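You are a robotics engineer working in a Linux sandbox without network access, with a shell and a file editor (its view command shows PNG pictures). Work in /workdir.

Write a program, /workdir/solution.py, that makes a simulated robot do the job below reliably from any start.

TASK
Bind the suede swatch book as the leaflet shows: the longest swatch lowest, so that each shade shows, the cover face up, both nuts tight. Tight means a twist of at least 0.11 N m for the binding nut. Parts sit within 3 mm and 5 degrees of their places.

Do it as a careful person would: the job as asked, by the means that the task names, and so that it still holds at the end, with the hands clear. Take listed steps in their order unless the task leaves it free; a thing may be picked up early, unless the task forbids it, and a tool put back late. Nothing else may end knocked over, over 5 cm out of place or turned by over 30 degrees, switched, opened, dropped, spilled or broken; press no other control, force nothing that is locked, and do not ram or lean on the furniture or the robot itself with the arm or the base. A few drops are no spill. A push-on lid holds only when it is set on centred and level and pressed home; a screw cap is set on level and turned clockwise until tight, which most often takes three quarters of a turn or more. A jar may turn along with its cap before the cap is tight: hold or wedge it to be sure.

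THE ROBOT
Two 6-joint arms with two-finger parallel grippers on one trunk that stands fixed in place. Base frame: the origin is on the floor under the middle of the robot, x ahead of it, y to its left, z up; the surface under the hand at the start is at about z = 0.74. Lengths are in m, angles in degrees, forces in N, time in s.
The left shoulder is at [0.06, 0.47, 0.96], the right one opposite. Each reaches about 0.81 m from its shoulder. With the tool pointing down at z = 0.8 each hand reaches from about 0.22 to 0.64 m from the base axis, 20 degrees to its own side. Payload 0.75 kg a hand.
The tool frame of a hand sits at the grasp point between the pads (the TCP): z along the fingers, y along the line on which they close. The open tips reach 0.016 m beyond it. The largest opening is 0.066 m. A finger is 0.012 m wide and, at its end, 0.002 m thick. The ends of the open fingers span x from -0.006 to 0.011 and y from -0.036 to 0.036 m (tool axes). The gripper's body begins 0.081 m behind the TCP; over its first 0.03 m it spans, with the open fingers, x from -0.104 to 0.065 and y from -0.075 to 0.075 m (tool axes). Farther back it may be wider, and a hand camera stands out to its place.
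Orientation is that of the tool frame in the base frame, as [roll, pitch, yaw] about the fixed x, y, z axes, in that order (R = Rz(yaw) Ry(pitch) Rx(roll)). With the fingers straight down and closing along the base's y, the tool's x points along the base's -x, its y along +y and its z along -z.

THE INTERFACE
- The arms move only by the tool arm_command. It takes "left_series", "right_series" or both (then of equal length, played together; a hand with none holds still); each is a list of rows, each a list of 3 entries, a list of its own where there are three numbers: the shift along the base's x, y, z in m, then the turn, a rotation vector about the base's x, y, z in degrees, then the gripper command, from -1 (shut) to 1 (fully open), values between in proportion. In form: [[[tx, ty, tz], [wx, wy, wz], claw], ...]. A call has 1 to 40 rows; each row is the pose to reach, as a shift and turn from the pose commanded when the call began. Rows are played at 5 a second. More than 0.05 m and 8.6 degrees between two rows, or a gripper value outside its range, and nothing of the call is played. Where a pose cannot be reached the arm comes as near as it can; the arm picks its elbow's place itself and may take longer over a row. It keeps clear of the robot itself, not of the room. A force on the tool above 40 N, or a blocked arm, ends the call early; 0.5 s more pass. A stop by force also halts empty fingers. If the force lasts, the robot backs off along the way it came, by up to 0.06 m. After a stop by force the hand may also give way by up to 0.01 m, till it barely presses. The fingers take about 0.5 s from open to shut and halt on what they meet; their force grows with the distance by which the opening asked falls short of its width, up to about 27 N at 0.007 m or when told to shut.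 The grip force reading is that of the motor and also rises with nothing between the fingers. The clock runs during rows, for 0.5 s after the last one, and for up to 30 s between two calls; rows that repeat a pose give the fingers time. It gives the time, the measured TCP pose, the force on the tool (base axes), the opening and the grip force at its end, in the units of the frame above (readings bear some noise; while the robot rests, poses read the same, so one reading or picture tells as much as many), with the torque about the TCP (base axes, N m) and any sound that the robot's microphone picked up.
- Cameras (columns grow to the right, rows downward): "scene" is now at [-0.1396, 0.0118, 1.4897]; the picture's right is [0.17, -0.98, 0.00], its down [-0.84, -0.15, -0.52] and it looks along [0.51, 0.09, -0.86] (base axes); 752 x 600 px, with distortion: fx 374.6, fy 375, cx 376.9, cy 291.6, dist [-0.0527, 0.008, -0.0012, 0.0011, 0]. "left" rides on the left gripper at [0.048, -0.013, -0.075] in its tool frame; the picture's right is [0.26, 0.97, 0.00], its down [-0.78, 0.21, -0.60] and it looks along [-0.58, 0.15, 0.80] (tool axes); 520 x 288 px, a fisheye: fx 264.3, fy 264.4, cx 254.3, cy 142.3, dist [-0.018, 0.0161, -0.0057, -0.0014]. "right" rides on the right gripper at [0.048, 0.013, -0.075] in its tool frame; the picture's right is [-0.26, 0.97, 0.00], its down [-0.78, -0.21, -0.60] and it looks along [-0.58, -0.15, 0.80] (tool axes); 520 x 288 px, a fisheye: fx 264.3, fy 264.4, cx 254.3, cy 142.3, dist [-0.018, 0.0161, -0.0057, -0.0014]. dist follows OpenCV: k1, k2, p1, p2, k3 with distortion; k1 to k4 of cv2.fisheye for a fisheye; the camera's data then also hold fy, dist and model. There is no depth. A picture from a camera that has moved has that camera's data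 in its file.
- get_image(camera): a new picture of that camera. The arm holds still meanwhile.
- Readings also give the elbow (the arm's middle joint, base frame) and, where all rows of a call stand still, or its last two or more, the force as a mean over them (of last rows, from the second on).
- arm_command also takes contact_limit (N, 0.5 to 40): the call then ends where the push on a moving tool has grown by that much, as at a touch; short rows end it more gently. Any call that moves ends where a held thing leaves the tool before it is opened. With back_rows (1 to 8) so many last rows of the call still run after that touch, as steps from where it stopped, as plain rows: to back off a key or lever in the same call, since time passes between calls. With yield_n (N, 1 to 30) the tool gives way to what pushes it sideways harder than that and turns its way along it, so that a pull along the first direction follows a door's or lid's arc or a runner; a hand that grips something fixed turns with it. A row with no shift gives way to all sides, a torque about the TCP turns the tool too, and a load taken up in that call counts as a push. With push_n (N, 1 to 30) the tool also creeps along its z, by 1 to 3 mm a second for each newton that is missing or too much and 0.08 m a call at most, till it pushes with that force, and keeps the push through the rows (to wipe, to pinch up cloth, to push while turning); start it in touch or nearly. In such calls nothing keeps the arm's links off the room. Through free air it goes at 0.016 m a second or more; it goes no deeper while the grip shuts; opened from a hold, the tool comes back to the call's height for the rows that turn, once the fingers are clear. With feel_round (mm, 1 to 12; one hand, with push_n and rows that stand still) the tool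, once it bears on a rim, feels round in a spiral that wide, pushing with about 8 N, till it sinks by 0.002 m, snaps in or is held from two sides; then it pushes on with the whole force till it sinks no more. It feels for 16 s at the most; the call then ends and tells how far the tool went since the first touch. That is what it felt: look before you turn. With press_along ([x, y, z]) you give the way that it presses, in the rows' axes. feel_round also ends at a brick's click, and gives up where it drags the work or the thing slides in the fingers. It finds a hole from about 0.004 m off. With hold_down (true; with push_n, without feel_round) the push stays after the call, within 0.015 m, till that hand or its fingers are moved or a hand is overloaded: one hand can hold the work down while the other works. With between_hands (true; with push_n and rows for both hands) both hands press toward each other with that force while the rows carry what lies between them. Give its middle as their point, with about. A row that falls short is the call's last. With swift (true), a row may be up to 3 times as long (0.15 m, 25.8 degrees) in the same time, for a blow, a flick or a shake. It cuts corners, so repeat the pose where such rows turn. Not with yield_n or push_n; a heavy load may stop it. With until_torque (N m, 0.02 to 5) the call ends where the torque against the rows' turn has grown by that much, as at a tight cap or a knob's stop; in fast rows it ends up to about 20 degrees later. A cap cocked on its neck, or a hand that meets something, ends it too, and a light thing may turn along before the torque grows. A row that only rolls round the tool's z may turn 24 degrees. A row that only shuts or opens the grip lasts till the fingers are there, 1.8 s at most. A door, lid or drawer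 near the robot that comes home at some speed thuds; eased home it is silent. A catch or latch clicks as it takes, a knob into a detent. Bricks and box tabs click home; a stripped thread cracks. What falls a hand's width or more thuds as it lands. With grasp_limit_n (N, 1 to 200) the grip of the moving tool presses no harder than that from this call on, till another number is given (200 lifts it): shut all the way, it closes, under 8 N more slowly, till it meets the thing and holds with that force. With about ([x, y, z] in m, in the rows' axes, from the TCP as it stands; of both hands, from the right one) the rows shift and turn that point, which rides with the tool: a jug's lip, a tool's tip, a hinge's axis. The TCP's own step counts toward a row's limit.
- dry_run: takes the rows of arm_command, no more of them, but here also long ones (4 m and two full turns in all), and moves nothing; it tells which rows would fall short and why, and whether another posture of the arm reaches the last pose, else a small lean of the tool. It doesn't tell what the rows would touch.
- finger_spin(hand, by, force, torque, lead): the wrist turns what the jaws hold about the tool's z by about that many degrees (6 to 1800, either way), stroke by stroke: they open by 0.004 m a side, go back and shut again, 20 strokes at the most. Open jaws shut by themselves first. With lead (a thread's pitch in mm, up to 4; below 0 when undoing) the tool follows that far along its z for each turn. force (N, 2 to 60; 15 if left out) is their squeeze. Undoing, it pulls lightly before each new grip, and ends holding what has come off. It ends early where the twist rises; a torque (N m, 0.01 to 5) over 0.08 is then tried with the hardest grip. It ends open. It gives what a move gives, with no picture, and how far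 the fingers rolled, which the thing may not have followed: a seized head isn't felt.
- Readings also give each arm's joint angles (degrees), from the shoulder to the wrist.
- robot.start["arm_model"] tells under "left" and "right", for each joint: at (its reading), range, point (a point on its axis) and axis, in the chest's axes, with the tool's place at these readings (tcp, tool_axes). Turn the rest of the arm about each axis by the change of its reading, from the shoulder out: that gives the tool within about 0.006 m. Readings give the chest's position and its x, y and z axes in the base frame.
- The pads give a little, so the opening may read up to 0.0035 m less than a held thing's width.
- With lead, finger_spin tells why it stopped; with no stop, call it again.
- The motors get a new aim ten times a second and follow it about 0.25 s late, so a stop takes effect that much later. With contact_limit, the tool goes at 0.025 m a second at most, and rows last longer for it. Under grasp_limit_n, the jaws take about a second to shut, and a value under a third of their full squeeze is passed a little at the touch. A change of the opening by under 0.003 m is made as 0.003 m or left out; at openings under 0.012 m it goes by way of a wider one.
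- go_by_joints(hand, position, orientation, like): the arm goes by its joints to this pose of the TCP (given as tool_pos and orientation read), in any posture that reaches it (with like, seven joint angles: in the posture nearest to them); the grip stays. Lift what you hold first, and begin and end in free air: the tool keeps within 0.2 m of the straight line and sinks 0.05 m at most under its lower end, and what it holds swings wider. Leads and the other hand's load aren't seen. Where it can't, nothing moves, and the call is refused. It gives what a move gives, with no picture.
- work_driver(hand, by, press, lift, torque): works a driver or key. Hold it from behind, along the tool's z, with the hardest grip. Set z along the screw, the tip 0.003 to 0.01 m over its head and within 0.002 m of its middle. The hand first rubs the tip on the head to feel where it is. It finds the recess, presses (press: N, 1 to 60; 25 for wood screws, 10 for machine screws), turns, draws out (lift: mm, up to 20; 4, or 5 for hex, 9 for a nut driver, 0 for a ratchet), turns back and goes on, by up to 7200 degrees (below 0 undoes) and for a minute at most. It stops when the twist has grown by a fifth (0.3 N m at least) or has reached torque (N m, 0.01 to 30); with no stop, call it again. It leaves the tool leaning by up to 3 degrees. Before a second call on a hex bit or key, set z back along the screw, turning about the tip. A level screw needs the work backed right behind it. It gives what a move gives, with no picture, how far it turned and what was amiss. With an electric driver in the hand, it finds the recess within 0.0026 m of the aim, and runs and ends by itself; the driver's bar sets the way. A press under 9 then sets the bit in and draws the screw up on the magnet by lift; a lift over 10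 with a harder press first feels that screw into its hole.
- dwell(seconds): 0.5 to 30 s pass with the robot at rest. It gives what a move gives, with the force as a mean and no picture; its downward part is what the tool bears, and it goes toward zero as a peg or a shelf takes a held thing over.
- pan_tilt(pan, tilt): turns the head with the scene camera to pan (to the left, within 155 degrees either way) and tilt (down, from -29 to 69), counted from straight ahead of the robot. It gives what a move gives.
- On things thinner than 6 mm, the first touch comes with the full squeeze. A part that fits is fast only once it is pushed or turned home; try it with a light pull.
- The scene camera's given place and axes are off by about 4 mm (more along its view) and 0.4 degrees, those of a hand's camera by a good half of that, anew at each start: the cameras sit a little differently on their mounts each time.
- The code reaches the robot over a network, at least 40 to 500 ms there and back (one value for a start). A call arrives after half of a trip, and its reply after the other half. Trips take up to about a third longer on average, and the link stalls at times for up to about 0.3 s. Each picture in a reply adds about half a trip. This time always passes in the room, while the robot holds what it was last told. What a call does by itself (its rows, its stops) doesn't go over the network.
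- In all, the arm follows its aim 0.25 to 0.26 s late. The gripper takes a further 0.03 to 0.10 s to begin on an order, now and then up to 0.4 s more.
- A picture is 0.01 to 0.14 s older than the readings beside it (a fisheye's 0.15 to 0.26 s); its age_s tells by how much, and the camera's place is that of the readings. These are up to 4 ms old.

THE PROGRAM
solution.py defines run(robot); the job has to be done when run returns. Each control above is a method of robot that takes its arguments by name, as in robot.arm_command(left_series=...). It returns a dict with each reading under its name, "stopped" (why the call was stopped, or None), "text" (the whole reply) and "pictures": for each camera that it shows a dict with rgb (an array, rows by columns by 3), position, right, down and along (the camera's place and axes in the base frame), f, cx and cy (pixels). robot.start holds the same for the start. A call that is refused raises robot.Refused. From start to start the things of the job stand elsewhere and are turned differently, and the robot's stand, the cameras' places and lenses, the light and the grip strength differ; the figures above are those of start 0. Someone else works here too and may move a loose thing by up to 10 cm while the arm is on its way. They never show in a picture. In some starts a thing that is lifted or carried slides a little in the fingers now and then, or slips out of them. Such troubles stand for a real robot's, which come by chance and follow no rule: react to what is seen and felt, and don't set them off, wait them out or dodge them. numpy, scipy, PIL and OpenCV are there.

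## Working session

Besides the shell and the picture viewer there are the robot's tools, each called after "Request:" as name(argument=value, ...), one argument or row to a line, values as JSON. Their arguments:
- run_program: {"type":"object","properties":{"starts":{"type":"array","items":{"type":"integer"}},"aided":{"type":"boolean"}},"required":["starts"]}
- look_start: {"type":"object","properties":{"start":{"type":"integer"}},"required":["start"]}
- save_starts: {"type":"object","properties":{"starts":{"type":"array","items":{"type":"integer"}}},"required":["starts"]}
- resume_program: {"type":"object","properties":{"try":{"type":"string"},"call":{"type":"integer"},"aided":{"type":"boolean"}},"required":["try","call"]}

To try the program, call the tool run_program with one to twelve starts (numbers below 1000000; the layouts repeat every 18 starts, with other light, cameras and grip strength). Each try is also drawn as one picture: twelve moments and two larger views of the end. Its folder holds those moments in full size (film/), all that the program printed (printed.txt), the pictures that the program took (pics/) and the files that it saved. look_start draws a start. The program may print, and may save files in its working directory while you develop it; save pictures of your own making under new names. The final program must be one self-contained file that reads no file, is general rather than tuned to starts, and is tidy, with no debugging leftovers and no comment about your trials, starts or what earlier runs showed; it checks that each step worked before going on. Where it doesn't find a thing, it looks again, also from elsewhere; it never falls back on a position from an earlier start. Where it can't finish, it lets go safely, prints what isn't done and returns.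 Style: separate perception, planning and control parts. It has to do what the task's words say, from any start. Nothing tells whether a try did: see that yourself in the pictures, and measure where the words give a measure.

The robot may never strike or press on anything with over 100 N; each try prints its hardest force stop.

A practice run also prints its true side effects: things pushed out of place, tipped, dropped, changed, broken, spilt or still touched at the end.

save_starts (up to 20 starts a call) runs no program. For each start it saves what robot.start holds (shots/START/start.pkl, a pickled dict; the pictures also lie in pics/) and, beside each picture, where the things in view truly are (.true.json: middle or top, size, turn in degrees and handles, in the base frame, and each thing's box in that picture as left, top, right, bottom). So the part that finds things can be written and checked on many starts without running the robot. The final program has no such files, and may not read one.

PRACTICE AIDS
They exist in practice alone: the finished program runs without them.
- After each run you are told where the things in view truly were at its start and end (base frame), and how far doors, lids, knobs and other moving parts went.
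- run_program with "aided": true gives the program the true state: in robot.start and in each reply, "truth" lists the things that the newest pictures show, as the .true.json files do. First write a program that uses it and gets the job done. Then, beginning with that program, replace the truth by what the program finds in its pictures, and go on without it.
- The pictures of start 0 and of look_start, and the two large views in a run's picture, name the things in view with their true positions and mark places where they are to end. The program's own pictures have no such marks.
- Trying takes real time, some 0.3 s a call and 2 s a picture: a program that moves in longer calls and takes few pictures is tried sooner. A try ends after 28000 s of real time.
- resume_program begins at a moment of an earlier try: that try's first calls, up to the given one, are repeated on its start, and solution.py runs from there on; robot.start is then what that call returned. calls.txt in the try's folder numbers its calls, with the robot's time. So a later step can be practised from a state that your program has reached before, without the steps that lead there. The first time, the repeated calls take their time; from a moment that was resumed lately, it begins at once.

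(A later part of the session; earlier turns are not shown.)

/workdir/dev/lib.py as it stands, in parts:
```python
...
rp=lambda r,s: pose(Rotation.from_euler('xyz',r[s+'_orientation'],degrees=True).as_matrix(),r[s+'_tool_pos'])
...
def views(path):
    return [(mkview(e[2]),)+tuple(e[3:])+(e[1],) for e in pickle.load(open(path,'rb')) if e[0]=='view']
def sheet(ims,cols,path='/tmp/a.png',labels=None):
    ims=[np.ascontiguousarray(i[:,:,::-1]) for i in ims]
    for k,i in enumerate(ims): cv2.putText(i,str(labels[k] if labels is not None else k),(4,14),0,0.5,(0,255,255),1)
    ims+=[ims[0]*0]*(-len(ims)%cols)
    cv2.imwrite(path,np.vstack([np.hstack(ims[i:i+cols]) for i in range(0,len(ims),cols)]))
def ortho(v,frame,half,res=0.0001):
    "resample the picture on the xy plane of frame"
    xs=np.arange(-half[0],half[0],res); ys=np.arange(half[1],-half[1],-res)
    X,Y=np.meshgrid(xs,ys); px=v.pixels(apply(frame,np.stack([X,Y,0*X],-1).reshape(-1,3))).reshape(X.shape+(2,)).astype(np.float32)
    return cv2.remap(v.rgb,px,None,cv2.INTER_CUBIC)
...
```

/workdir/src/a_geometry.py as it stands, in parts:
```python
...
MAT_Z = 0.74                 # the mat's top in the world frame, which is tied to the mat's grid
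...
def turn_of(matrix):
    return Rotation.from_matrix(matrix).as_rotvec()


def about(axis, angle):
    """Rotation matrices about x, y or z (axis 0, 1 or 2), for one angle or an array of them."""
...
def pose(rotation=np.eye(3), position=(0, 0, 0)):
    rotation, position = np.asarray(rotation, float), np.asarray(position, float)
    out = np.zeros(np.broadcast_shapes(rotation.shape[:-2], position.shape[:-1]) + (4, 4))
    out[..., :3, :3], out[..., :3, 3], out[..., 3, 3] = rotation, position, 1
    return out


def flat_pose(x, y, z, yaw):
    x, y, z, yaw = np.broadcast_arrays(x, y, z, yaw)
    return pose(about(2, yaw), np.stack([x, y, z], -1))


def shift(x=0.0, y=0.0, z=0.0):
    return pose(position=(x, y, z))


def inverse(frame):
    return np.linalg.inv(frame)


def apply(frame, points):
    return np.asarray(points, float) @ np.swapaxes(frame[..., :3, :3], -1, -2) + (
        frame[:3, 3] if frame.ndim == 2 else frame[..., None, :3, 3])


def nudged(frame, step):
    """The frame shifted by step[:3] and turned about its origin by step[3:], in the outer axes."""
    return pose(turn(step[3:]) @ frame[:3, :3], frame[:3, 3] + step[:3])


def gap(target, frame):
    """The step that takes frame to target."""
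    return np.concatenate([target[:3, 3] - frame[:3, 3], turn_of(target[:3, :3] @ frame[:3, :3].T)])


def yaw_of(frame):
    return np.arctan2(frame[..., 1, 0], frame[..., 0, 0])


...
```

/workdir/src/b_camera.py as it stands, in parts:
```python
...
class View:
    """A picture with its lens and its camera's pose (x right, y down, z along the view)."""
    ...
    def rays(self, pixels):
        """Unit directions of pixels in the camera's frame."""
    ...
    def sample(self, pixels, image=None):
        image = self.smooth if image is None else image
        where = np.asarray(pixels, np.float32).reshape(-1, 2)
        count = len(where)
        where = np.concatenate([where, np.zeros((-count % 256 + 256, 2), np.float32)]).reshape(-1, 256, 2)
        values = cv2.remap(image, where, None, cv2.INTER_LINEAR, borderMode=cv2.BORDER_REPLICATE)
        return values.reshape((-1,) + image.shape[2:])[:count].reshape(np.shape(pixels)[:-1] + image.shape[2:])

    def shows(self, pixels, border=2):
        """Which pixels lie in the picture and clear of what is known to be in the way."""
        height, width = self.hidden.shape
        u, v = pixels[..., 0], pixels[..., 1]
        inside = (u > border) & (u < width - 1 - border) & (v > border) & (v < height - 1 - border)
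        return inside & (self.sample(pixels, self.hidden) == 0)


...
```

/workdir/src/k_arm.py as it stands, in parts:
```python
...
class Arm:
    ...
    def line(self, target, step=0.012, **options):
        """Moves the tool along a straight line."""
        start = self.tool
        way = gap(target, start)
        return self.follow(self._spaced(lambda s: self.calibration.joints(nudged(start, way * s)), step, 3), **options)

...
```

View /workdir/start0/pics/000_scene.png

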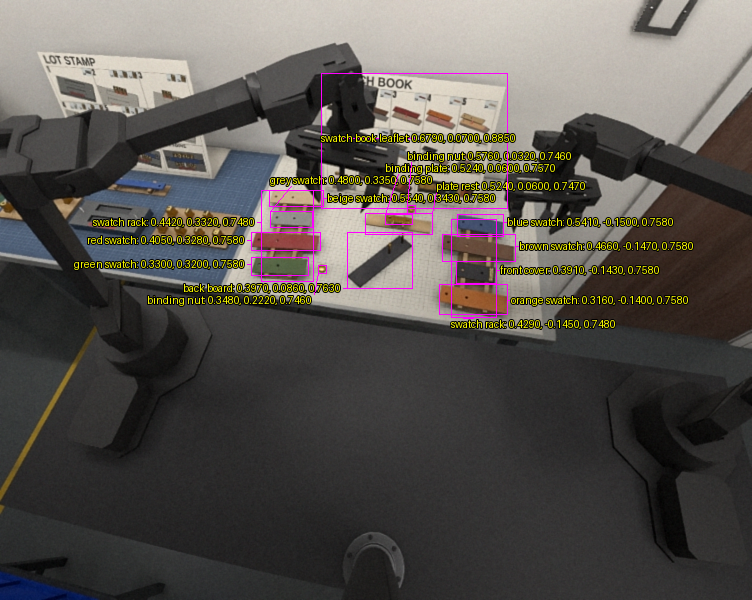

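```bash
cd /workdir && cat > dev/t10.py <<'E'
from lib import *
V=views('/workdir/runs/007_start3/log.pkl')
print(len(V))
idx=[5,7,9,11,13,15,25,29,31,41,43,45]
sheet([V[i][0].rgb for i in idx],3,labels=idx)
E
cd dev && python t10.py; python -c "
import json
d=json.load(open('/workdir/shots/3/pics/000_scene.true.json'))
print(json.dumps(d)[:2500])"
```

```text
53
{"time_s": 0.0, "things": [{"name": "back board", "centre": [0.382, 0.05, 0.763], "size": [0.18, 0.045, 0.046], "yaw": -90.0, "tilt": 0, "foot_top_z": [0.74, 0.786], "box": [385, 223, 460, 258]}, {"name": "brown swatch", "centre": [0.477, -0.129, 0.758], "size": [0.176, 0.045, 0.004], "yaw": -85.0, "tilt": 0, "foot_top_z": [0.756, 0.759], "box": [466, 213, 538, 239]}, {"name": "red swatch", "centre": [0.393, 0.288, 0.758], "size": [0.164, 0.045, 0.004], "yaw": -92.0, "tilt": 0, "foot_top_z": [0.756, 0.759], "box": [298, 197, 365, 228]}, {"name": "orange swatch", "centre": [0.327, -0.143, 0.758], "size": [0.152, 0.045, 0.004], "yaw": -85.0, "tilt": 0, "foot_top_z": [0.756, 0.759], "box": [466, 263, 533, 292]}, {"name": "beige swatch", "centre": [0.543, 0.284, 0.758], "size": [0.14, 0.045, 0.004], "yaw": -92.0, "tilt": 0, "foot_top_z": [0.756, 0.759], "box": [325, 159, 380, 183]}, {"name": "green swatch", "centre": [0.318, 0.29, 0.758], "size": [0.128, 0.045, 0.004], "yaw": -92.0, "tilt": 0, "foot_top_z": [0.756, 0.759], "box": [292, 222, 348, 250]}, {"name": "blue swatch", "centre": [0.552, -0.122, 0.758], "size": [0.116, 0.045, 0.004], "yaw": -85.0, "tilt": 0, "foot_top_z": [0.756, 0.759], "box": [480, 192, 526, 213]}, {"name": "grey swatch", "centre": [0.468, 0.286, 0.758], "size": [0.104, 0.045, 0.004], "yaw": -92.0, "tilt": 0, "foot_top_z": [0.756, 0.759], "box": [321, 180, 364, 203]}, {"name": "front cover",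 "centre": [0.402, -0.136, 0.758], "size": [0.092, 0.045, 0.004], "yaw": -85.0, "tilt": 0, "foot_top_z": [0.756, 0.759], "box": [481, 240, 521, 262]}, {"name": "binding plate", "centre": [0.52, 0.091, 0.757], "size": [0.068, 0.02, 0.004], "yaw": -103.0, "tilt": 0, "foot_top_z": [0.755, 0.759], "box": [406, 186, 433, 201]}, {"name": "binding nut", "centre": [0.396, 0.402, 0.746], "size": [0.02, 0.02, 0.012], "yaw": 162.0, "tilt": 0, "foot_top_z": [0.74, 0.752], "box": [287, 200, 296, 209]}, {"name": "binding nut", "centre": [0.29, 0.12, 0.746], "size": [0.02, 0.02, 0.012], "yaw": -153.0, "tilt": 0, "foot_top_z": [0.74, 0.752], "box": [380, 260, 389, 269]}, {"name": "swatch rack", "centre": [0.44, -0.133, 0.748], "size": [0.09, 0.28, 0.016], "yaw": -85.0, "tilt": 0, "foot_top_z": [0.74, 0.756], "box": [477, 193, 519, 294]}, {"name": "swatch rack", "centre": [0.43, 0.287, 0.748], "size": [0.09, 0.28, 0.016], "yaw": -92.0, "tilt": 0, "foot_top_z": [0.74, 0.756], "box": [300, 162, 367, 253]}, {"name": "plate rest", "centre": [0.52, 0.091, 0.747], "size":
```

View /tmp/a.png

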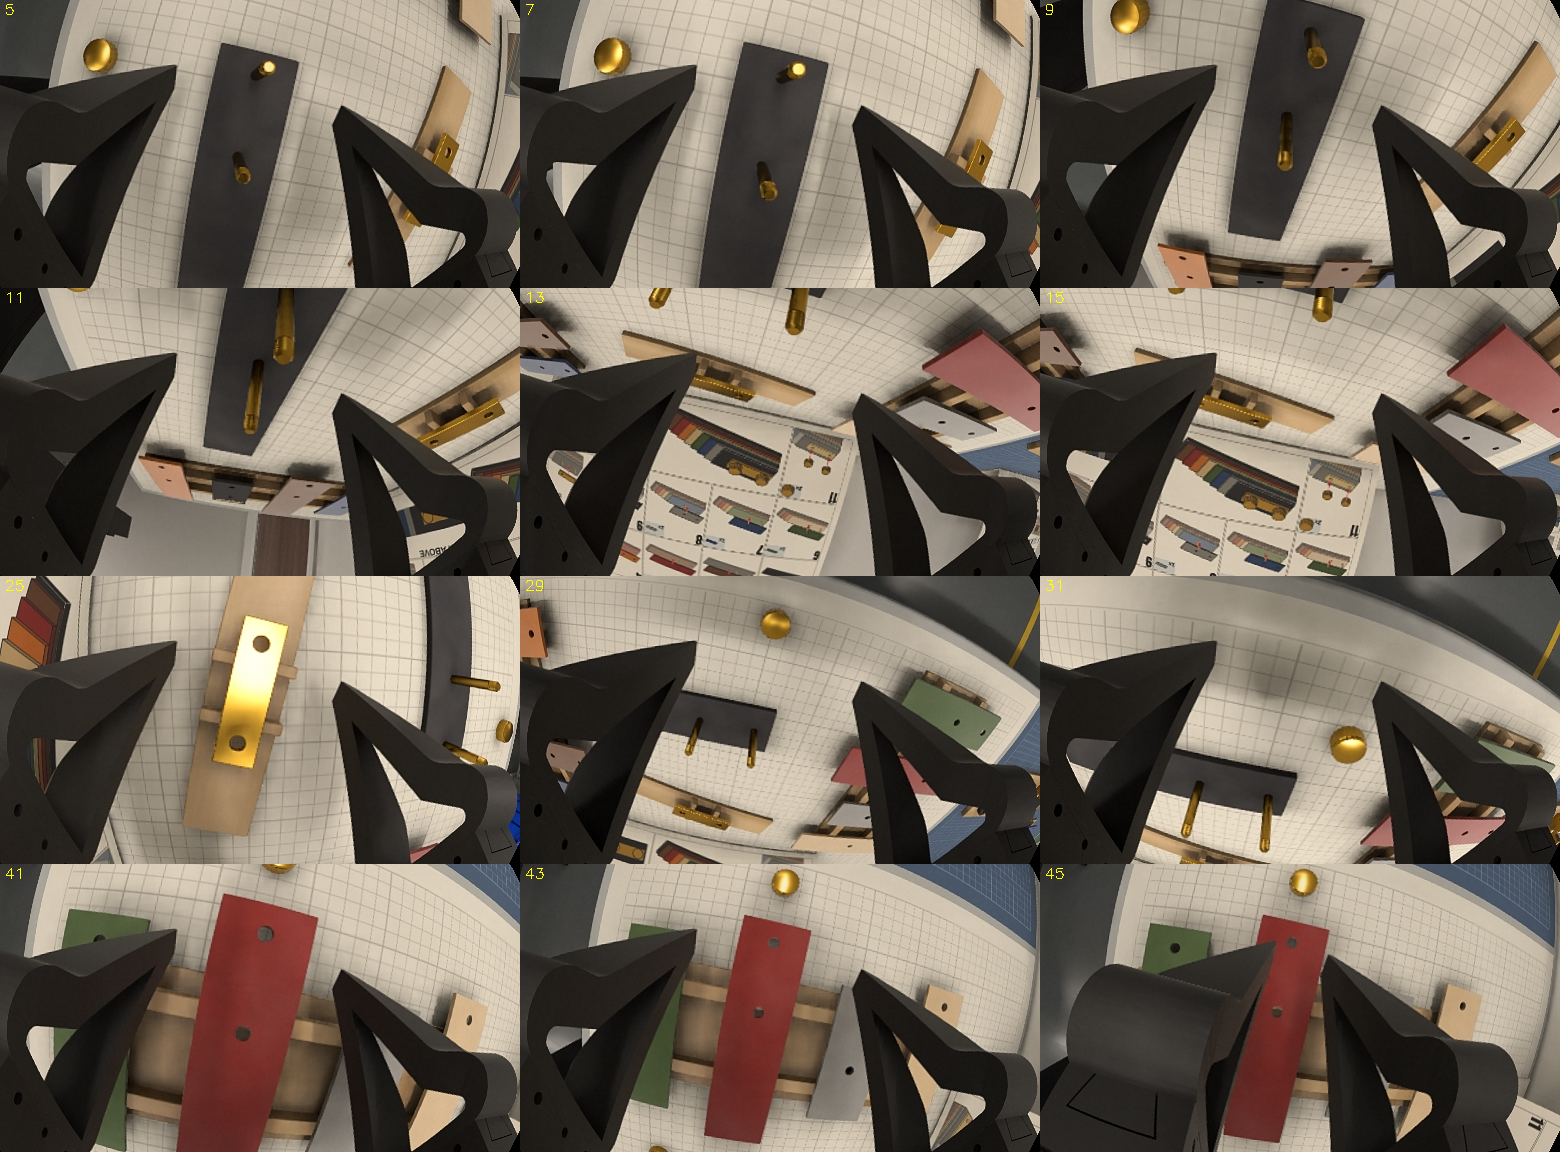

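```bash
cd /workdir/dev && cat > t11.py <<'E'
from lib import *
# finger silhouettes back-projected on the inner face planes, start pictures of all layouts
ims=[]
for n in (0,1,3,7):
  S=pickle.load(open(f'/workdir/shots/{n}/start.pkl','rb'))
  for side in ('left','right'):
    v=View(S['pictures'][side]); v.pose=inverse(rp(S,side))@v.pose
    for sg in (-1,1):
        F=pose(np.array([[1,0,0],[0,0,-1],[0,1,0.]]),(0.0,sg*0.033,-0.012))
        im=ortho(v,F,(0.035,0.04),0.0004)
        im=(255*(im/255.)**0.55).astype(np.uint8)
        for x in (-0.006,0.006): cv2.line(im,(int((x+.035)/.0004),0),(int((x+.035)/.0004),200),(255,0,0),1)
        y=int((0.04-0.028)/.0004); cv2.line(im,(0,y),(200,y),(255,0,0),1)
        ims.append(im)
sheet(ims,8)
E
python t11.py
```

```text
(no output)
```

View /tmp/a.png

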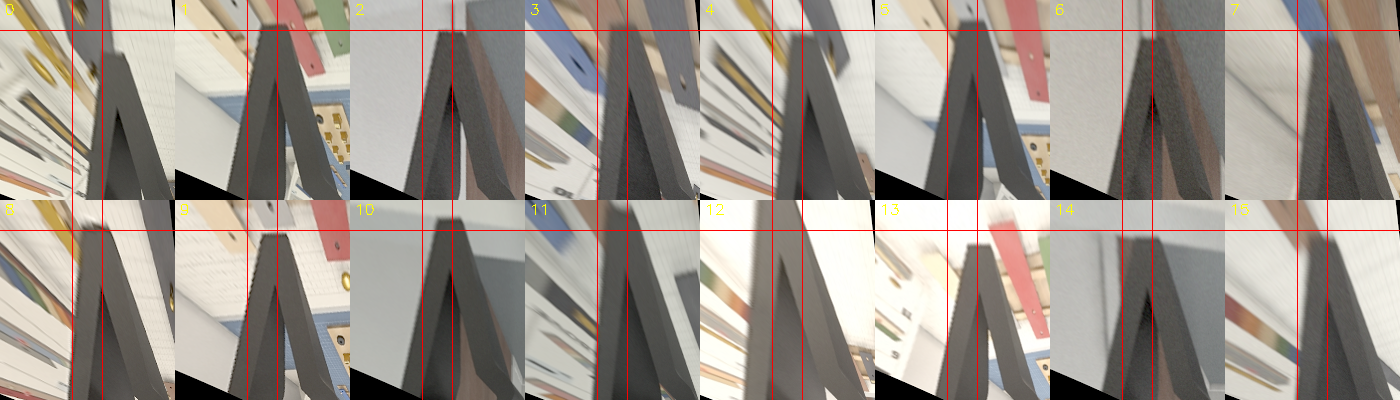

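```bash
cd /workdir/dev && cat > t12.py <<'E'
from lib import *
V=views('/workdir/runs/007_start3/log.pkl')
ims=[]
for i in (43,44,45,46,47,48):
    v,tool,w,t,side=V[i]; print(i,w,side)
    if i<48:
        im=v.rgb[40:200,130:390]; ims.append(cv2.resize((255*(im/255.)**0.5).astype(np.uint8),None,fx=3,fy=3,interpolation=cv2.INTER_CUBIC))
sheet(ims[1:],2)
E
python t12.py
```

```text
43 0.066 left
44 0.045 left
45 0.0201 left
46 0.0 left
47 0.066 left
48 0.066 left
```

View /tmp/a.png

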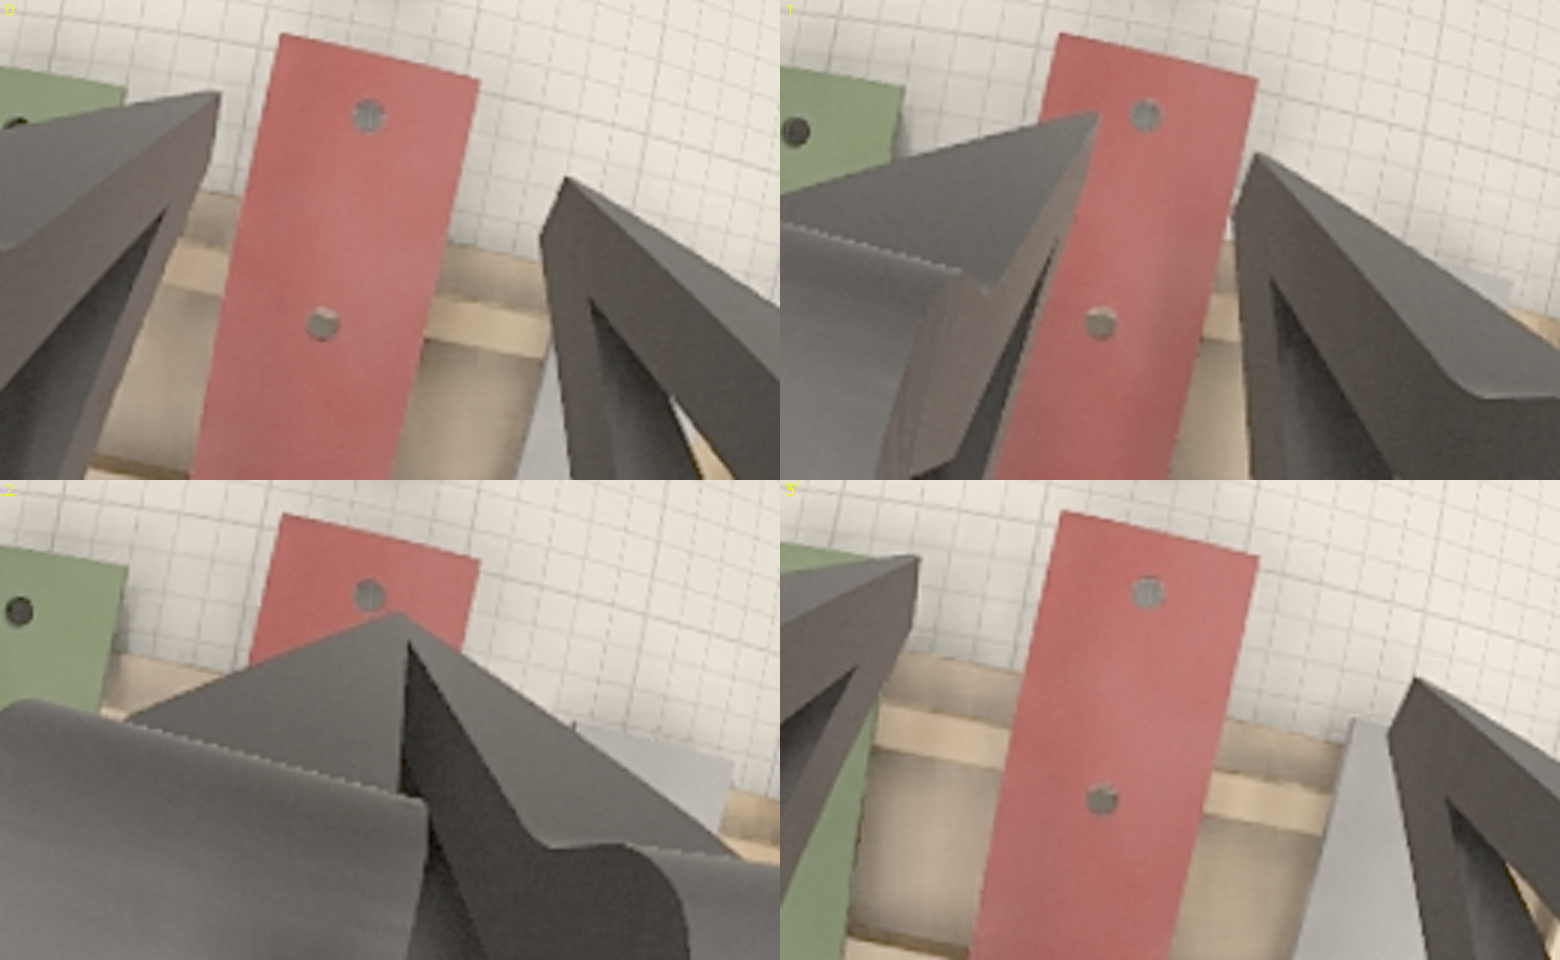

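```bash
cd /workdir && cat > src/c_fit.py <<'E'


# ======================================================================================
# Perception: fitting the outlines of known shapes to pictures
# ======================================================================================

def stroke(start, end, outward, group, weight=1.0, spacing=0.002):
    """Points along a straight edge. A row holds place, direction, outward side, weight and group."""
    start, end = np.asarray(start, float), np.asarray(end, float)
    length = np.linalg.norm(end - start)
    count = max(3, int(length / spacing))
    places = start + (end - start) * ((np.arange(count) + 0.5) / count)[:, None]
    return np.hstack([places, np.tile([*(end - start) / length, *outward, weight, group], (count, 1))])


def arc(centre, radius, angles, group, weight=1.0, hole=False):
    """Points along a level circle, in the form that stroke gives."""
    out = np.stack([np.cos(angles), np.sin(angles), 0 * angles], 1)
    return np.hstack([np.asarray(centre) + radius * out, np.cross([0, 0, 1], out), -out if hole else out,
                      np.tile([weight, group], (len(angles), 1))])


def cylinder(eye, centre, radius, top, foot, group, base=False):
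    """The outline of an upright cylinder as it is seen from eye."""
    toward = np.arctan2(eye[1] - centre[1], eye[0] - centre[0])
    half = np.arccos(min(1.0, radius / np.hypot(eye[0] - centre[0], eye[1] - centre[1])))
    count = int(10 + 1400 * radius)
    rows = [arc((*centre, top), radius, toward + np.linspace(half, 2 * np.pi - half, count), group)]
    if half > 0.6:
        for angle in (toward - half, toward + half):
            out = np.array([np.cos(angle), np.sin(angle), 0])
            rows.append(stroke((*centre, foot) + radius * out, (*centre, top) + radius * out, out, group + 1))
        if base:
            rows.append(arc((*centre, foot), radius, toward + np.linspace(-half, half, count), group + 2))
    return np.vstack(rows)


def nearest_edges(view, pixels, normals, span):
    """How far along its normal each pixel's likeliest edge lies, and how clear that edge is (0 to 1)."""
    offsets = np.arange(-span - 1, span + 1.01, 0.5)
    line = pixels[:, None] + normals[:, None] * offsets[:, None]
    side = normals[:, None, ::-1] * [0.8, -0.8]
    profile = (view.sample(line - side) + view.sample(line) + view.sample(line + side)) / 3
    slope = np.linalg.norm(profile[:, 2:] - profile[:, :-2], axis=2)
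    before, here, after = slope[:, :-2], slope[:, 1:-1], slope[:, 2:]
    contrast = here / (profile[:, 2:-2].mean(2) + 40)
    clear = contrast ** 2 / (contrast ** 2 + 0.06 ** 2) * ((here >= before) & (here > after))
    offsets = offsets[2:-2]
    best = np.arange(len(pixels)), np.argmax(clear * contrast ** 0.35 * np.exp(-(offsets / span) ** 2), 1)
    fine = 0.25 * (after - before)[best] / np.maximum((2 * here - before - after)[best], 1e-6)
    return offsets[best[1]] + np.clip(fine, -0.25, 0.25), clear[best]


class Fit:
    """The pose at which a shape's outline agrees best with some views.

    outline(eye) gives the rows of the outline seen from eye, in the shape's frame; spread
    is how far the pose may be off along and about the axes of that frame.
    """

    def __init__(self, views, outline, guess, spread, spans=(6, 4, 3, 2, 2)):
        self.frame = guess
        prior = np.diag(1 / np.asarray(spread, float) ** 2)
        for span in spans:
            found = [self._matches(view, outline, span) for view in views]
            slopes, misses, clear, weights, groups, self.pixels = (np.concatenate(part) for part in zip(*found))
            off, step = gap(inverse(guess) @ self.frame, np.eye(4)), np.zeros(6)
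            for scale in (span, span / 2, span / 4, span / 4):
                trust = weights * clear / (1 + ((misses - slopes @ step) / scale) ** 2) ** 2 / 0.5 ** 2
                self.cover = np.linalg.inv((slopes.T * trust) @ slopes + prior)
                step = self.cover @ ((slopes.T * trust) @ misses - prior @ off)
            self.frame = self.frame @ nudged(np.eye(4), step)
        self.groups = groups.astype(int)
        self.agree = clear * np.exp(-((misses - slopes @ step) / 0.9) ** 2)

    def _matches(self, view, outline, span):
        rows = outline(apply(inverse(self.frame), view.pose[:3, 3]))
        rows = rows[view.shows(view.pixels(apply(self.frame, rows[:, :3])), span + 1)]
        places, tiny = rows[:, :3], 1e-5
        pixels = view.pixels(apply(self.frame, places))
        moved = np.stack([view.pixels(apply(self.frame, places + tiny * axis)) - pixels for axis in np.eye(3)], 2) / tiny
        normals = np.einsum('nij,nj->ni', moved, rows[:, 3:6])[:, ::-1] * [1, -1]
        normals /= np.linalg.norm(normals, axis=1, keepdims=True) + 1e-9
        slope = np.einsum('ni,nij->nj', normals, moved)
        outward = np.where((slope * rows[:, 6:9]).sum(1, keepdims=True) < 0, -1, 1)
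        misses, clear = nearest_edges(view, pixels, normals * outward, span)
        return np.hstack([slope, np.cross(places, slope)]) * outward, misses, clear, rows[:, 9], rows[:, 10], pixels

    def support(self, *groups):
        """The share of the visible points of these groups that lie on a clear edge; NaN if too few show."""
        chosen = np.isin(self.groups, groups) if groups else np.ones(len(self.groups), bool)
        return float(self.agree[chosen].mean()) if chosen.sum() >= 4 else np.nan

    @property
    def doubt(self):
        return np.sqrt(np.diag(self.cover))
E
cd dev && cat > t13.py <<'E'
from lib import *
from scipy.optimize import least_squares
data=[]  # view (tool frame), width, camera index
k=0
for n in range(18):
  S=pickle.load(open(f'/workdir/shots/{n}/start.pkl','rb'))
  for side in ('left','right'):
    v=View(S['pictures'][side]); v.pose=inverse(rp(S,side))@v.pose; data.append([v,0.066,k]); k+=1
print(data[0][0].pose[:3,3],data[2][0].pose[:3,3],data[4][0].pose[:3,3])
V=views('/workdir/runs/007_start3/log.pkl')
for i in (43,44,45,29,25):
    v=V[i][0]; v.pose=data[6][0].pose.copy(); data.append([v,V[i][2],6])
def model(p,w):
    A,B,C,D=p.reshape(4,3); rows=[]
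    for s in (-1,1):
        m=lambda P:(P+[0,w/2,0])*[1,s,1]
        rows+=[stroke(m(A),m(B),(0,0,1),0,2,0.001),stroke(m(B),m(C),(-1,0,0),1),stroke(m(A),m(D),(0.5,s*0.5,0.7),2)]
    return np.vstack(rows)
v=data[6][0]
def back(px,y):
    r=v.rays(np.array(px,float))@v.pose[:3,:3].T; return v.pose[:3,3]+r*(y-v.pose[1,3])/r[1]
A=back((342,106),.0335);B=back((333,126),.0335);C=back((343,210),.035);D=back((400,141),.046)
p=np.array([A,B,C,D])-[0,.033,0]; print(p*1000); p=p.ravel()
E
python t13.py
```

```text
[ 0.05 -0.01 -0.08] [ 0.05 -0.01 -0.07] [ 0.05 -0.01 -0.07]
[[  9.14   0.50  14.59]
 [ -0.45   0.50  14.04]
 [-13.00   2.00 -19.88]
 [ 14.56  13.00 -11.71]]
```

```bash
cd /workdir/dev && cat >> t13.py <<'E'
print(np.array([d[0].pose[:3,3] for d in data[:12]]).T*1000)
off=np.zeros((36,6)); p0=p.copy()
for it,span in enumerate((14,10,6,4,3,2,2)):
    obs=[]
    for v,w,k in data:
        rows=model(p,w); F=nudged(np.eye(4),off[k])
        px=v.pixels(apply(F,rows[:,:3])); t=v.pixels(apply(F,rows[:,:3]+1e-5*rows[:,3:6]))-px; n=t[:,::-1]*[1,-1]; n/=np.linalg.norm(n,axis=1,keepdims=True)
        m,c=nearest_edges(v,px,n,span); obs.append((px+n*m[:,None],n,c,len(rows)))
    def fixed_model(p,w,ref=p.copy()):
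        A,B,C,D=p.reshape(4,3); a,b,c,d=ref.reshape(4,3); out=[]
        for s in (-1,1):
            m=lambda P:(P+[0,w/2,0])*[1,s,1]
            for (P,Q,pp,qq,sp) in ((A,B,a,b,.001),(B,C,b,c,.002),(A,D,a,d,.002)):
                cnt=max(3,int(np.linalg.norm(pp-qq)/sp)); out.append(m(P)+(m(Q)-m(P))*((np.arange(cnt)+.5)/cnt)[:,None])
        return np.vstack(out)
    def res(x):
        pp=x[:12]; o=x[12:].reshape(36,6); r=[]
        ms={w:fixed_model(pp,w) for w in set(d[1] for d in data)}
        for (v,w,k),(q,n,c,_) in zip(data,obs):
            e=((v.pixels(apply(nudged(np.eye(4),o[k]),ms[w]))-q)*n).sum(1); s=span/4
            r.append(c*np.sign(e)*np.sqrt(np.log1p((e/s)**2))*s/0.5)
        r.append((o/np.array([.0025]*3+[.004]*3)).ravel()); r.append((pp-p0)/0.01); r.append([(pp[8]-p0[8])/1e-4,(pp[11]-p0[11])/1e-4])
        return np.concatenate(r)
    sol=least_squares(res,np.concatenate([p,off.ravel()]),x_scale=1e-3,max_nfev=4)
    p=sol.x[:12]; off=sol.x[12:].reshape(36,6); print(span,sol.cost,p*1000)
print(off[:,:3].T*1000); print(np.degrees(off[:,3:]).std(0), off[:,:3].std(0)*1000, off[:,:3].mean(0)*1000)
ims=[]
for v,w,k in data[:9]+data[-5:-2]:
    im=cv2.resize(v.rgb[20:240,110:430],None,fx=1.5,fy=1.5); 
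    for q in v.pixels(apply(nudged(np.eye(4),off[k]),model(p,w)[:,:3])): cv2.circle(im,(int((q[0]-110+.5)*1.5),int((q[1]-20+.5)*1.5)),1,(255,0,0),-1)
    ims.append(im)
sheet(ims,3)
E
time python t13.py
```

```text
[ 0.05 -0.01 -0.08] [ 0.05 -0.01 -0.07] [ 0.05 -0.01 -0.07]
[[  9.14   0.50  14.59]
 [ -0.45   0.50  14.04]
 [-13.00   2.00 -19.88]
 [ 14.56  13.00 -11.71]]
[[ 48.07  47.31  48.03  47.50  47.89  47.52  47.26  48.56  48.09  47.74  47.39  48.01]
 [-12.93  12.80 -13.03  12.84 -12.51  12.52 -12.92  12.71 -12.34  12.39 -12.25  12.34]
 [-75.08 -74.85 -74.92 -75.16 -74.53 -75.05 -74.87 -74.60 -74.95 -75.11 -74.68 -74.93]]
14 8416.940189241055 [  9.44   0.34  17.20  -0.85   0.26  16.24 -13.43   3.54 -19.87  15.13  13.37 -11.69]
10 2438.897131614068 [  9.40   0.37  17.64  -0.77   0.13  16.94 -13.57   3.60 -19.89  15.24  13.45 -11.71]
6 940.0468056609241 [  9.52   0.30  17.14  -0.52   0.00  16.37 -13.22   3.44 -19.88  15.22  13.23 -11.70]
4 612.221893272458 [  9.61   0.24  17.02  -0.39  -0.07  16.24 -13.06   3.35 -19.88  15.23  13.26 -11.71]
3 384.54844304161065 [  9.65   0.20  16.97  -0.33  -0.11  16.20 -13.03   3.33 -19.88  15.24  13.27 -11.71]
2 292.5302492252039 [  9.67   0.19  16.94  -0.31  -0.12  16.19 -13.05   3.33 -19.88  15.23  13.32 -11.71]
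2 282.17823825327434 [  9.68   0.18  16.91  -0.31  -0.12  16.18 -13.04   3.33 -19.88  15.21  13.34 -11.71]
[[ 1.70  0.27 -0.38  0.78  2.90  1.74 -0.59 -0.66 -0.47 -2.13  2.43  0.69 -2.91  0.87 -1.56 -1.03 -2.11 -1.49  0.12 -1.11  1.14 -0.87  0.18 -3.71 -2.97  1.06 -0.48  1.79  8.96 -3.78 -0.64  2.19  0.23  1.12 -1.92  0.63]
 [-1.84 -0.33 -0.66 -0.10 -1.55  0.89  0.53 -0.61  0.47  0.34 -0.18  0.97 -0.92  1.77  3.67  0.02 -0.23 -0.61 -1.38 -0.06  0.78 -1.11 -0.26 -1.34 -0.02 -2.44  0.33  1.55  2.22  0.83  2.14  1.66  0.45 -2.27 -0.53  0.58]
 [-1.63  0.31  2.18 -3.55 -0.60 -3.21 -0.21  6.03 -0.10  0.15 -2.92  3.13 -1.36 -1.82  1.02 -2.91  1.13  0.36  0.11 -3.31  1.33 -0.08 -0.71  2.45  3.31  0.23  0.54 -6.41 -0.27  7.00  2.56 -4.42  3.71 -2.34 -0.05  0.61]]
[ 0.10  0.07  0.15] [ 2.25  1.29  2.73] [-0.00  0.08  0.01]
real	0m16.869s
user	0m22.631s
sys	0m0.296s
```

View /tmp/a.png

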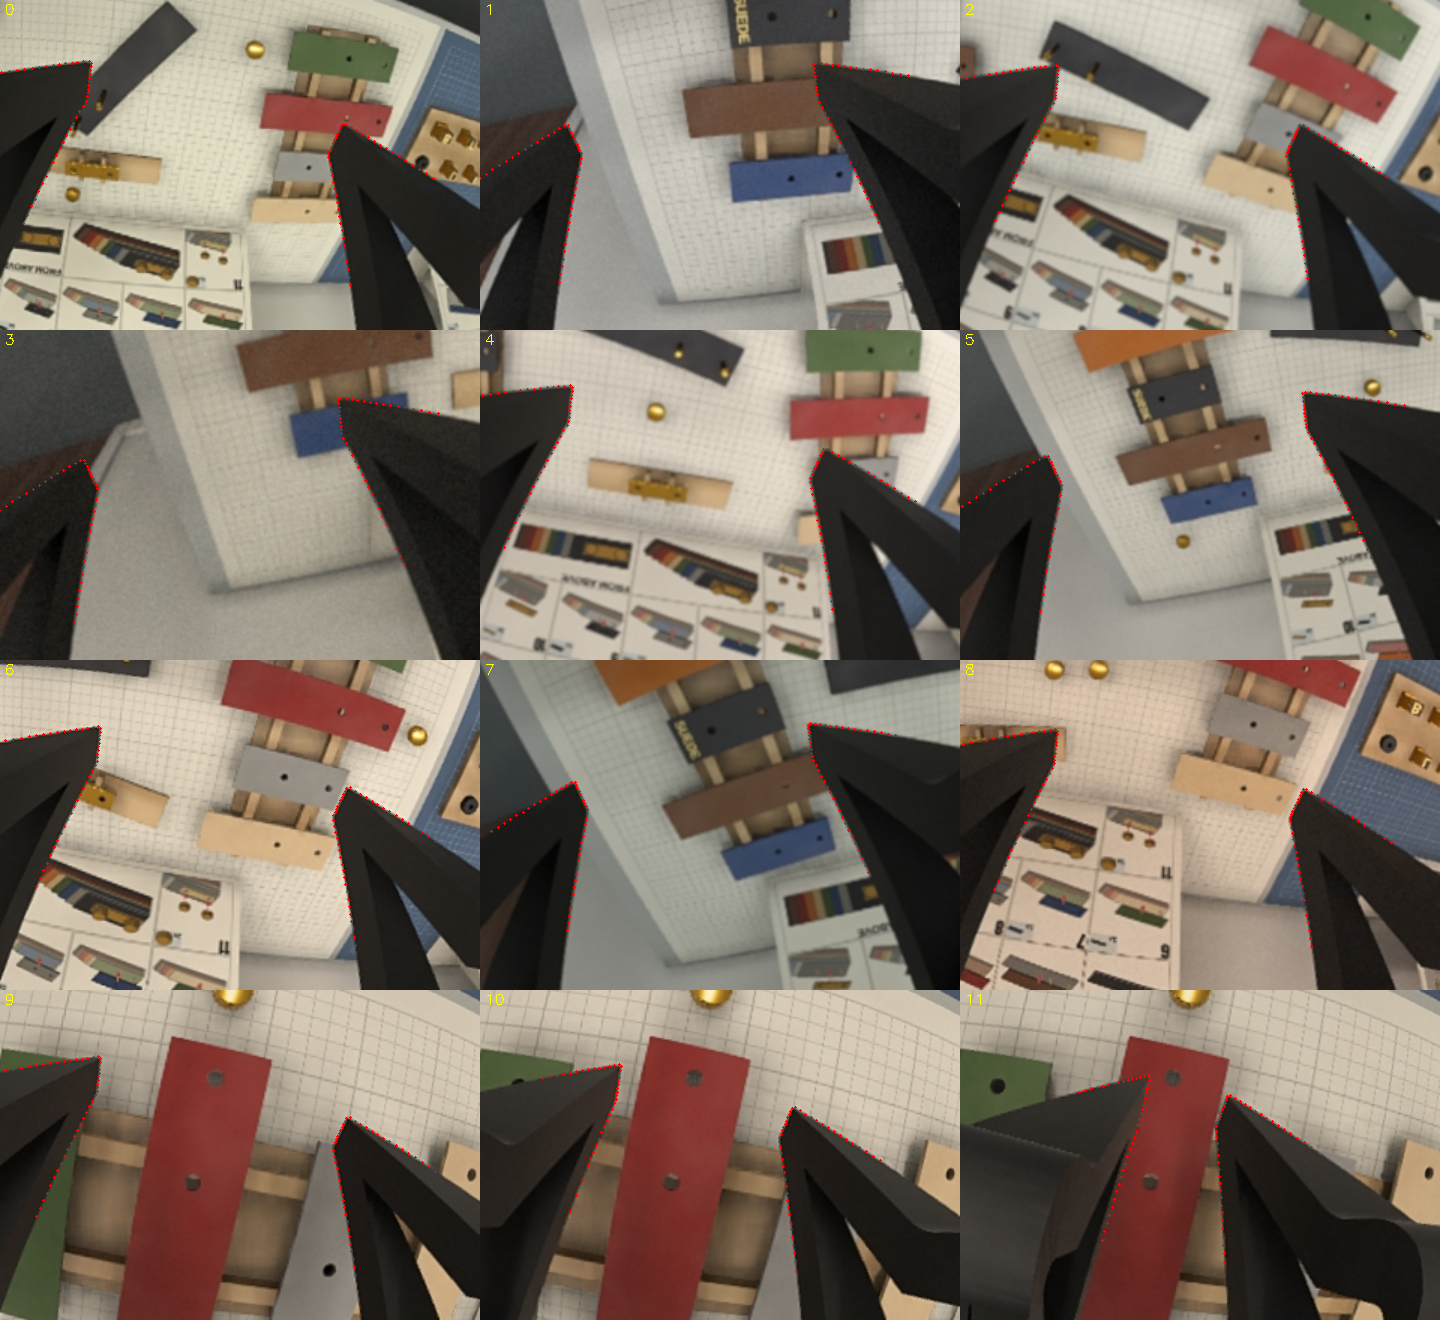

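```bash
cd /workdir && cat >> src/c_fit.py <<'E'


def likeliest(view, outline, guess, steps, reach=2.0):
    """The step away from guess, of those given, at which the outline parts the most unlike colours."""
    rows = outline(apply(inverse(guess), view.pose[:3, 3]))
    rows = rows[np.argsort(rows[:, 10], kind='stable')][::1 + len(rows) // 160]
    centre = view.pixels(apply(guess, rows[:, :3]))
    normals = (view.pixels(apply(guess, rows[:, :3] + 1e-5 * rows[:, 3:6])) - centre)[:, ::-1] * [1, -1]
    normals *= reach / (np.linalg.norm(normals, axis=1, keepdims=True) + 1e-12)
    frames = guess @ pose(about(2, steps[:, 3]), steps[:, :3])
    pixels = view.pixels(apply(frames, rows[:, :3]))
    first, second = view.sample(pixels + normals), view.sample(pixels - normals)
    contrast = np.linalg.norm(first - second, axis=2) / ((first + second).mean(2) / 2 + 40)
    seen = view.shows(pixels) * rows[:, 9]
    merit = (seen * contrast / (contrast + 0.2)).sum(1) / (seen.sum(1) + 0.1 * rows[:, 9].sum())
    return frames[np.argmax(merit)]


def steps_within(x=0.0, y=0.0, z=0.0, yaw=0.0, pitch=0.001, lever=0.06):
    """A lattice of shifts and turns about z."""
    def ticks(most, tick):
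        return np.arange(-np.floor(most / tick + 1e-6), most / tick + 1e-6) * tick
    grid = np.meshgrid(ticks(x, pitch), ticks(y, pitch), ticks(z, pitch), ticks(yaw, pitch / lever))
    return np.stack(grid, -1).reshape(-1, 4)
E
cat > src/d_shapes.py <<'E'


# ======================================================================================
# Perception: the shapes of the parts and of the fingers
# ======================================================================================

HOLE_X = (-0.023, 0.023)     # the holes and the posts, along a part's x
HOLE_RADIUS = 0.0036
POST_RADIUS = 0.003
POST_TOP = MAT_Z + 0.0458
NUT_RADIUS = 0.010
NUT_HEIGHT = 0.012
LEFT_EDGE, RIGHT_EDGE, HEAD_EDGE, TAIL_EDGE, FIRST_HOLE, SECOND_HOLE = range(6)
FIRST_POST, SECOND_POST = 10, 20


class Flat:
    """A flat part. Its frame lies on its top face, midway between the holes, with x toward the tail."""

    def __init__(self, name, length, colour, rest=MAT_Z + 0.016, width=0.045, thick=0.0035, head=0.037):
        self.name, self.length, self.colour = name, length, np.array(colour, float)
        self.rest, self.width, self.thick = rest, width, thick
        self.head, self.tail = -head, length - head

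    def corners(self):
        return np.array([[x, y, 0] for x, y in ((self.head, self.width / 2), (self.tail, self.width / 2),
                                               (self.tail, -self.width / 2), (self.head, -self.width / 2))])

    def sides(self, eye):
        a, b, c, d = self.corners()
        rows = np.vstack([stroke(a, b, (0, 1, 0), LEFT_EDGE), stroke(d, c, (0, -1, 0), RIGHT_EDGE),
                          stroke(a, d, (-1, 0, 0), HEAD_EDGE, 2), stroke(b, c, (1, 0, 0), TAIL_EDGE, 2)])
        return self._with_walls(rows, eye)

    def holes(self, eye):
        angles = np.arange(16) * np.pi / 8
        return self._with_walls(np.vstack([arc((x, 0, 0), HOLE_RADIUS, angles, FIRST_HOLE + n, hole=True)
                                           for n, x in enumerate(HOLE_X)]), eye)

    def _with_walls(self, rows, eye):
        """Where a wall shows, the outline is its lower rim, and is less sure."""
        facing = ((eye - rows[:, :3]) * rows[:, 6:9]).sum(1) / eye[2]
        rows[facing > 0, 2] -= self.thick
        rows[facing > 0.1, 9] *= 0.3
        return rows

    def outline(self, eye):
        return np.vstack([self.sides(eye), self.holes(eye)])


BOARD = Flat('back board', 0.180, (0.27, 0.27, 0.29), rest=MAT_Z, thick=0.005)
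LEAVES = [Flat('brown swatch', 0.176, (0.50, 0.33, 0.25)), Flat('red swatch', 0.164, (0.62, 0.25, 0.25)),
          Flat('orange swatch', 0.152, (0.80, 0.48, 0.22)), Flat('beige swatch', 0.140, (0.92, 0.82, 0.68)),
          Flat('green swatch', 0.128, (0.38, 0.47, 0.30)), Flat('blue swatch', 0.116, (0.27, 0.35, 0.56)),
          Flat('grey swatch', 0.104, (0.66, 0.68, 0.72)), Flat('front cover', 0.092, (0.24, 0.24, 0.26))]
PLATE = Flat('binding plate', 0.068, (0.75, 0.58, 0.2), rest=MAT_Z + 0.015, width=0.020, thick=0.004, head=0.034)


def posts_outline(eye, foot=BOARD.thick):
    """The posts from the given height up, in the book's frame: that of the board, but down on the mat."""
    return np.vstack([cylinder(eye, (x, 0), POST_RADIUS, POST_TOP - MAT_Z - 0.001, foot, group)
                      for x, group in zip(HOLE_X, (FIRST_POST, SECOND_POST))])


def board_outline(eye):
    rows = BOARD.sides(eye - [0, 0, BOARD.thick])
    rows[:, 2] += BOARD.thick
    return np.vstack([rows, posts_outline(eye, BOARD.thick + 0.004)])


def nut_outline(eye):
    """A nut, in a frame at the middle of its underside."""
    return cylinder(eye, (0, 0), NUT_RADIUS, NUT_HEIGHT - 0.002, 0.0, 0, base=True)


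def finger_corners(opening, side):
    """A fingertip's two corners, and a point up each of the edges that run from them, in the tool's frame."""
    corners = np.array([[0.0097, 0.0002, 0.0169], [-0.0003, -0.0001, 0.0162],
                        [0.0152, 0.0133, -0.0117], [-0.0130, 0.0033, -0.0199]])
    return (corners + [0, opening / 2, 0]) * [1, side, 1]


def fingers_outline(opening):
    rows = []
    for side in (-1, 1):
        near, far, outer, back = finger_corners(opening, side)
        rows += [stroke(near, far, (0, 0, 1), side + 1, 2, 0.001), stroke(far, back, (-1, 0, 0), side + 1),
                 stroke(near, outer, (0.5, 0.5 * side, 0.7), side + 1)]
    return np.vstack(rows)


def hide_fingers(view, tool, opening):
    reach = np.linspace(0, 1, 10)[:, None]
    for side in (-1, 1):
        near, far, outer, back = finger_corners(opening, side)
        rim = np.vstack([near + 2.6 * (outer - near) * reach[::-1], far + 2.4 * (back - far) * reach])
        pixels = view.pixels(apply(tool, rim))
        wide = pixels[0] + 600 * (pixels[0] - pixels[1]) / np.linalg.norm(pixels[0] - pixels[1])
        shape = np.vstack([pixels, pixels[-1] + [0, 600], wide]).round().astype(np.int32)
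        cv2.fillPoly(view.hidden, [shape], 255)
        cv2.polylines(view.hidden, [shape], True, 255, 3)


def hide_flat(view, part, frame):
    corners = part.corners()
    rim = np.vstack([np.linspace(a, b, 12) for a, b in zip(corners, np.roll(corners, -1, 0))])
    shape = view.pixels(apply(frame, rim)).round().astype(np.int32)
    cv2.fillPoly(view.hidden, [shape], 255)
    cv2.polylines(view.hidden, [shape], True, 255, 7)
E
cd dev && cat >> lib.py <<'E'
def draw(v,outline,frame,z=2,im=None,col=(0,255,255),box=None):
    box=box or (0,0,v.rgb.shape[1],v.rgb.shape[0])
    if im is None: im=cv2.resize(v.rgb[box[1]:box[3],box[0]:box[2]],None,fx=z,fy=z,interpolation=cv2.INTER_CUBIC)
    for q in v.pixels(apply(frame,outline(apply(inverse(frame),v.pose[:3,3]))[:,:3])): cv2.circle(im,(int((q[0]-box[0]+.5)*z),int((q[1]-box[1]+.5)*z)),0 if z<3 else 1,col,-1)
    return im
def show(F): return np.array([*(F[:3,3]*1000),*np.degrees(turn_of(F[:3,:3]@about(2,-yaw_of(F))))[:2],np.degrees(yaw_of(F))])
def tframe(t,part):
    yaw=np.radians(t['yaw']); return flat_pose(*t['centre'][:2],part.rest+part.thick,yaw)@shift(-(part.head+part.tail)/2)
E
cat > t14.py <<'E'
from lib import *
import time
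V=views('/workdir/runs/007_start3/log.pkl')
T={t['name']:t for t in json.load(open('/workdir/shots/3/pics/000_scene.true.json'))['things']}
LEVEL=(0.01,0.01,0.0003,0.003,0.003,0.1)
ims=[]
for i,part in ((39,LEAVES[1]),(41,LEAVES[1]),(43,LEAVES[1]),(45,LEAVES[1]),(23,PLATE),(25,PLATE),(27,PLATE)):
    v,tool,w,_,_=V[i]; hide_fingers(v,tool,w); t0=time.time()
    g=likeliest(v,part.outline,tframe(T[part.name],part)@flat_pose(.004,-.003,0,.05),steps_within(.008,.008,0,.09)); t1=time.time()
    f=Fit([v],part.outline,g,LEVEL); f6=Fit([v],part.outline,f.frame,(.01,.01,.01,.1,.1,.1))
    print(i,v.fixed,show(f.frame),show(f6.frame),np.array([f.support(k) for k in range(6)]),round(t1-t0,2),round(time.time()-t1,2))
    im=draw(v,part.outline,f.frame,1); im[v.hidden>0]=im[v.hidden>0]//2+np.uint8([0,0,100]); ims.append(im)
for i in (1,3,5,7,9,11,17,19,21,25,29,31):
    v,tool,w,_,_=V[i]; hide_fingers(v,tool,w)
    g=likeliest(v,board_outline,shift(z=-.005)@tframe(T['back board'],BOARD),steps_within(.008,.008,0,.09))
    f=Fit([v],board_outline,g,LEVEL); p=Fit([v],posts_outline,f.frame,(.002,.002,1e-5,1e-5,1e-5,.05),(3,2,2))
    print(i,v.fixed,show(f.frame)[[0,1,5]],show(p.frame)[[0,1,5]],np.array([f.support(k) for k in (0,1,2,3,10,11,20,21)]))
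    if i in (5,9,11,25,31): ims.append(draw(v,board_outline,f.frame,1))
sheet(ims,3)
E
python t14.py
```

```text
39 True [396.11 333.30 759.00   0.03   0.03 -91.67] [396.15 333.41 758.49  -0.26   0.02 -91.69] [ 0.87  0.89  0.95  0.95  0.74  0.62] 0.07 0.01
41 True [396.11 333.35 758.90  -0.02   0.01 -91.66] [396.12 333.48 758.52  -0.21  -0.65 -91.69] [ 0.86  0.84  0.96   nan  0.84  0.42] 0.04 0.01
43 True [396.13 333.31 758.99  -0.01  -0.00 -91.66] [396.16 333.44 758.41  -0.36  -0.29 -91.68] [ 0.87  0.88  0.95  0.95  0.74  0.57] 0.04 0.01
45 True [396.09 333.30 759.16   0.02  -0.02 -91.64] [396.18 333.47 758.42  -0.43  -0.29 -91.70] [ 0.86  0.90  0.96  0.95  0.85  0.50] 0.04 0.01
23 True [ 521.44   90.78  758.34   -0.02    0.03 -103.55] [ 521.15   90.70  755.36    2.57   -1.06 -103.66] [ 0.39  0.67  0.54  0.60  0.63  0.81] 0.04 0.01
25 True [ 521.62   90.88  757.53   -0.09    0.02 -103.24] [ 521.44   90.47  756.36    4.43    4.57 -103.99] [ 0.19  0.89  0.83  0.88  0.59  0.64] 0.04 0.01
27 True [ 521.65   90.95  758.57   -0.00    0.02 -103.88] [ 521.21   90.68  755.08    3.77    2.93 -104.03] [ 0.41  0.80  0.31  0.81  0.67  0.73] 0.04 0.01
1 True [384.00 102.76 -89.55] [384.23 103.16 -89.79] [ 0.96  0.95  0.94   nan  0.32  0.54  0.55  0.51]
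3 True [383.94 102.79 -89.45] [383.79 102.77 -89.11] [ 0.93  0.53  0.96  0.99  0.86  0.89   nan  0.90]
5 True [383.96 102.76 -89.55] [383.88 102.52 -89.16] [ 0.96  0.96  0.96   nan  0.12  0.88  0.85  0.80]
7 True [383.94 102.74 -89.56] [383.80 102.57 -89.08] [ 0.96  0.95  0.96   nan  0.11  0.66  0.82  0.80]
9 True [383.96 102.61 -89.61] [384.01 102.59 -89.36] [ 0.97  0.95  0.98  0.94  0.90  0.58  0.83  0.66]
11 True [383.99 102.30 -89.65] [384.02 102.31 -89.67] [ 0.97  0.93   nan  0.95  0.65  0.69  0.48  0.83]
17 True [383.95 102.84 -89.49] [383.90 102.82 -89.31] [ 0.96  0.86  0.94  0.99  0.67  0.78  0.94  0.73]
19 True [383.92 102.79 -89.60] [384.01 103.28 -88.92] [ 0.95  0.96  0.79   nan  0.50  0.84  0.03  0.60]
21 True [383.95 102.78 -89.54] [384.15 103.28 -88.99] [ 0.95  0.96  0.94   nan  0.56  0.70  0.14  0.40]
25 True [383.60 102.84 -89.61] [383.95 102.79 -90.02] [ 0.96  0.94   nan   nan  0.58  0.92  0.76  0.93]
29 True [384.01 102.64 -89.58] [383.63 102.63 -89.21] [ 0.89  0.70  0.97   nan  0.78  0.86  0.84  0.95]
31 True [384.23 102.58 -89.69] [383.78 102.67 -90.30] [ 0.90  0.94  0.98   nan  0.69  0.84  0.60  0.93]
```

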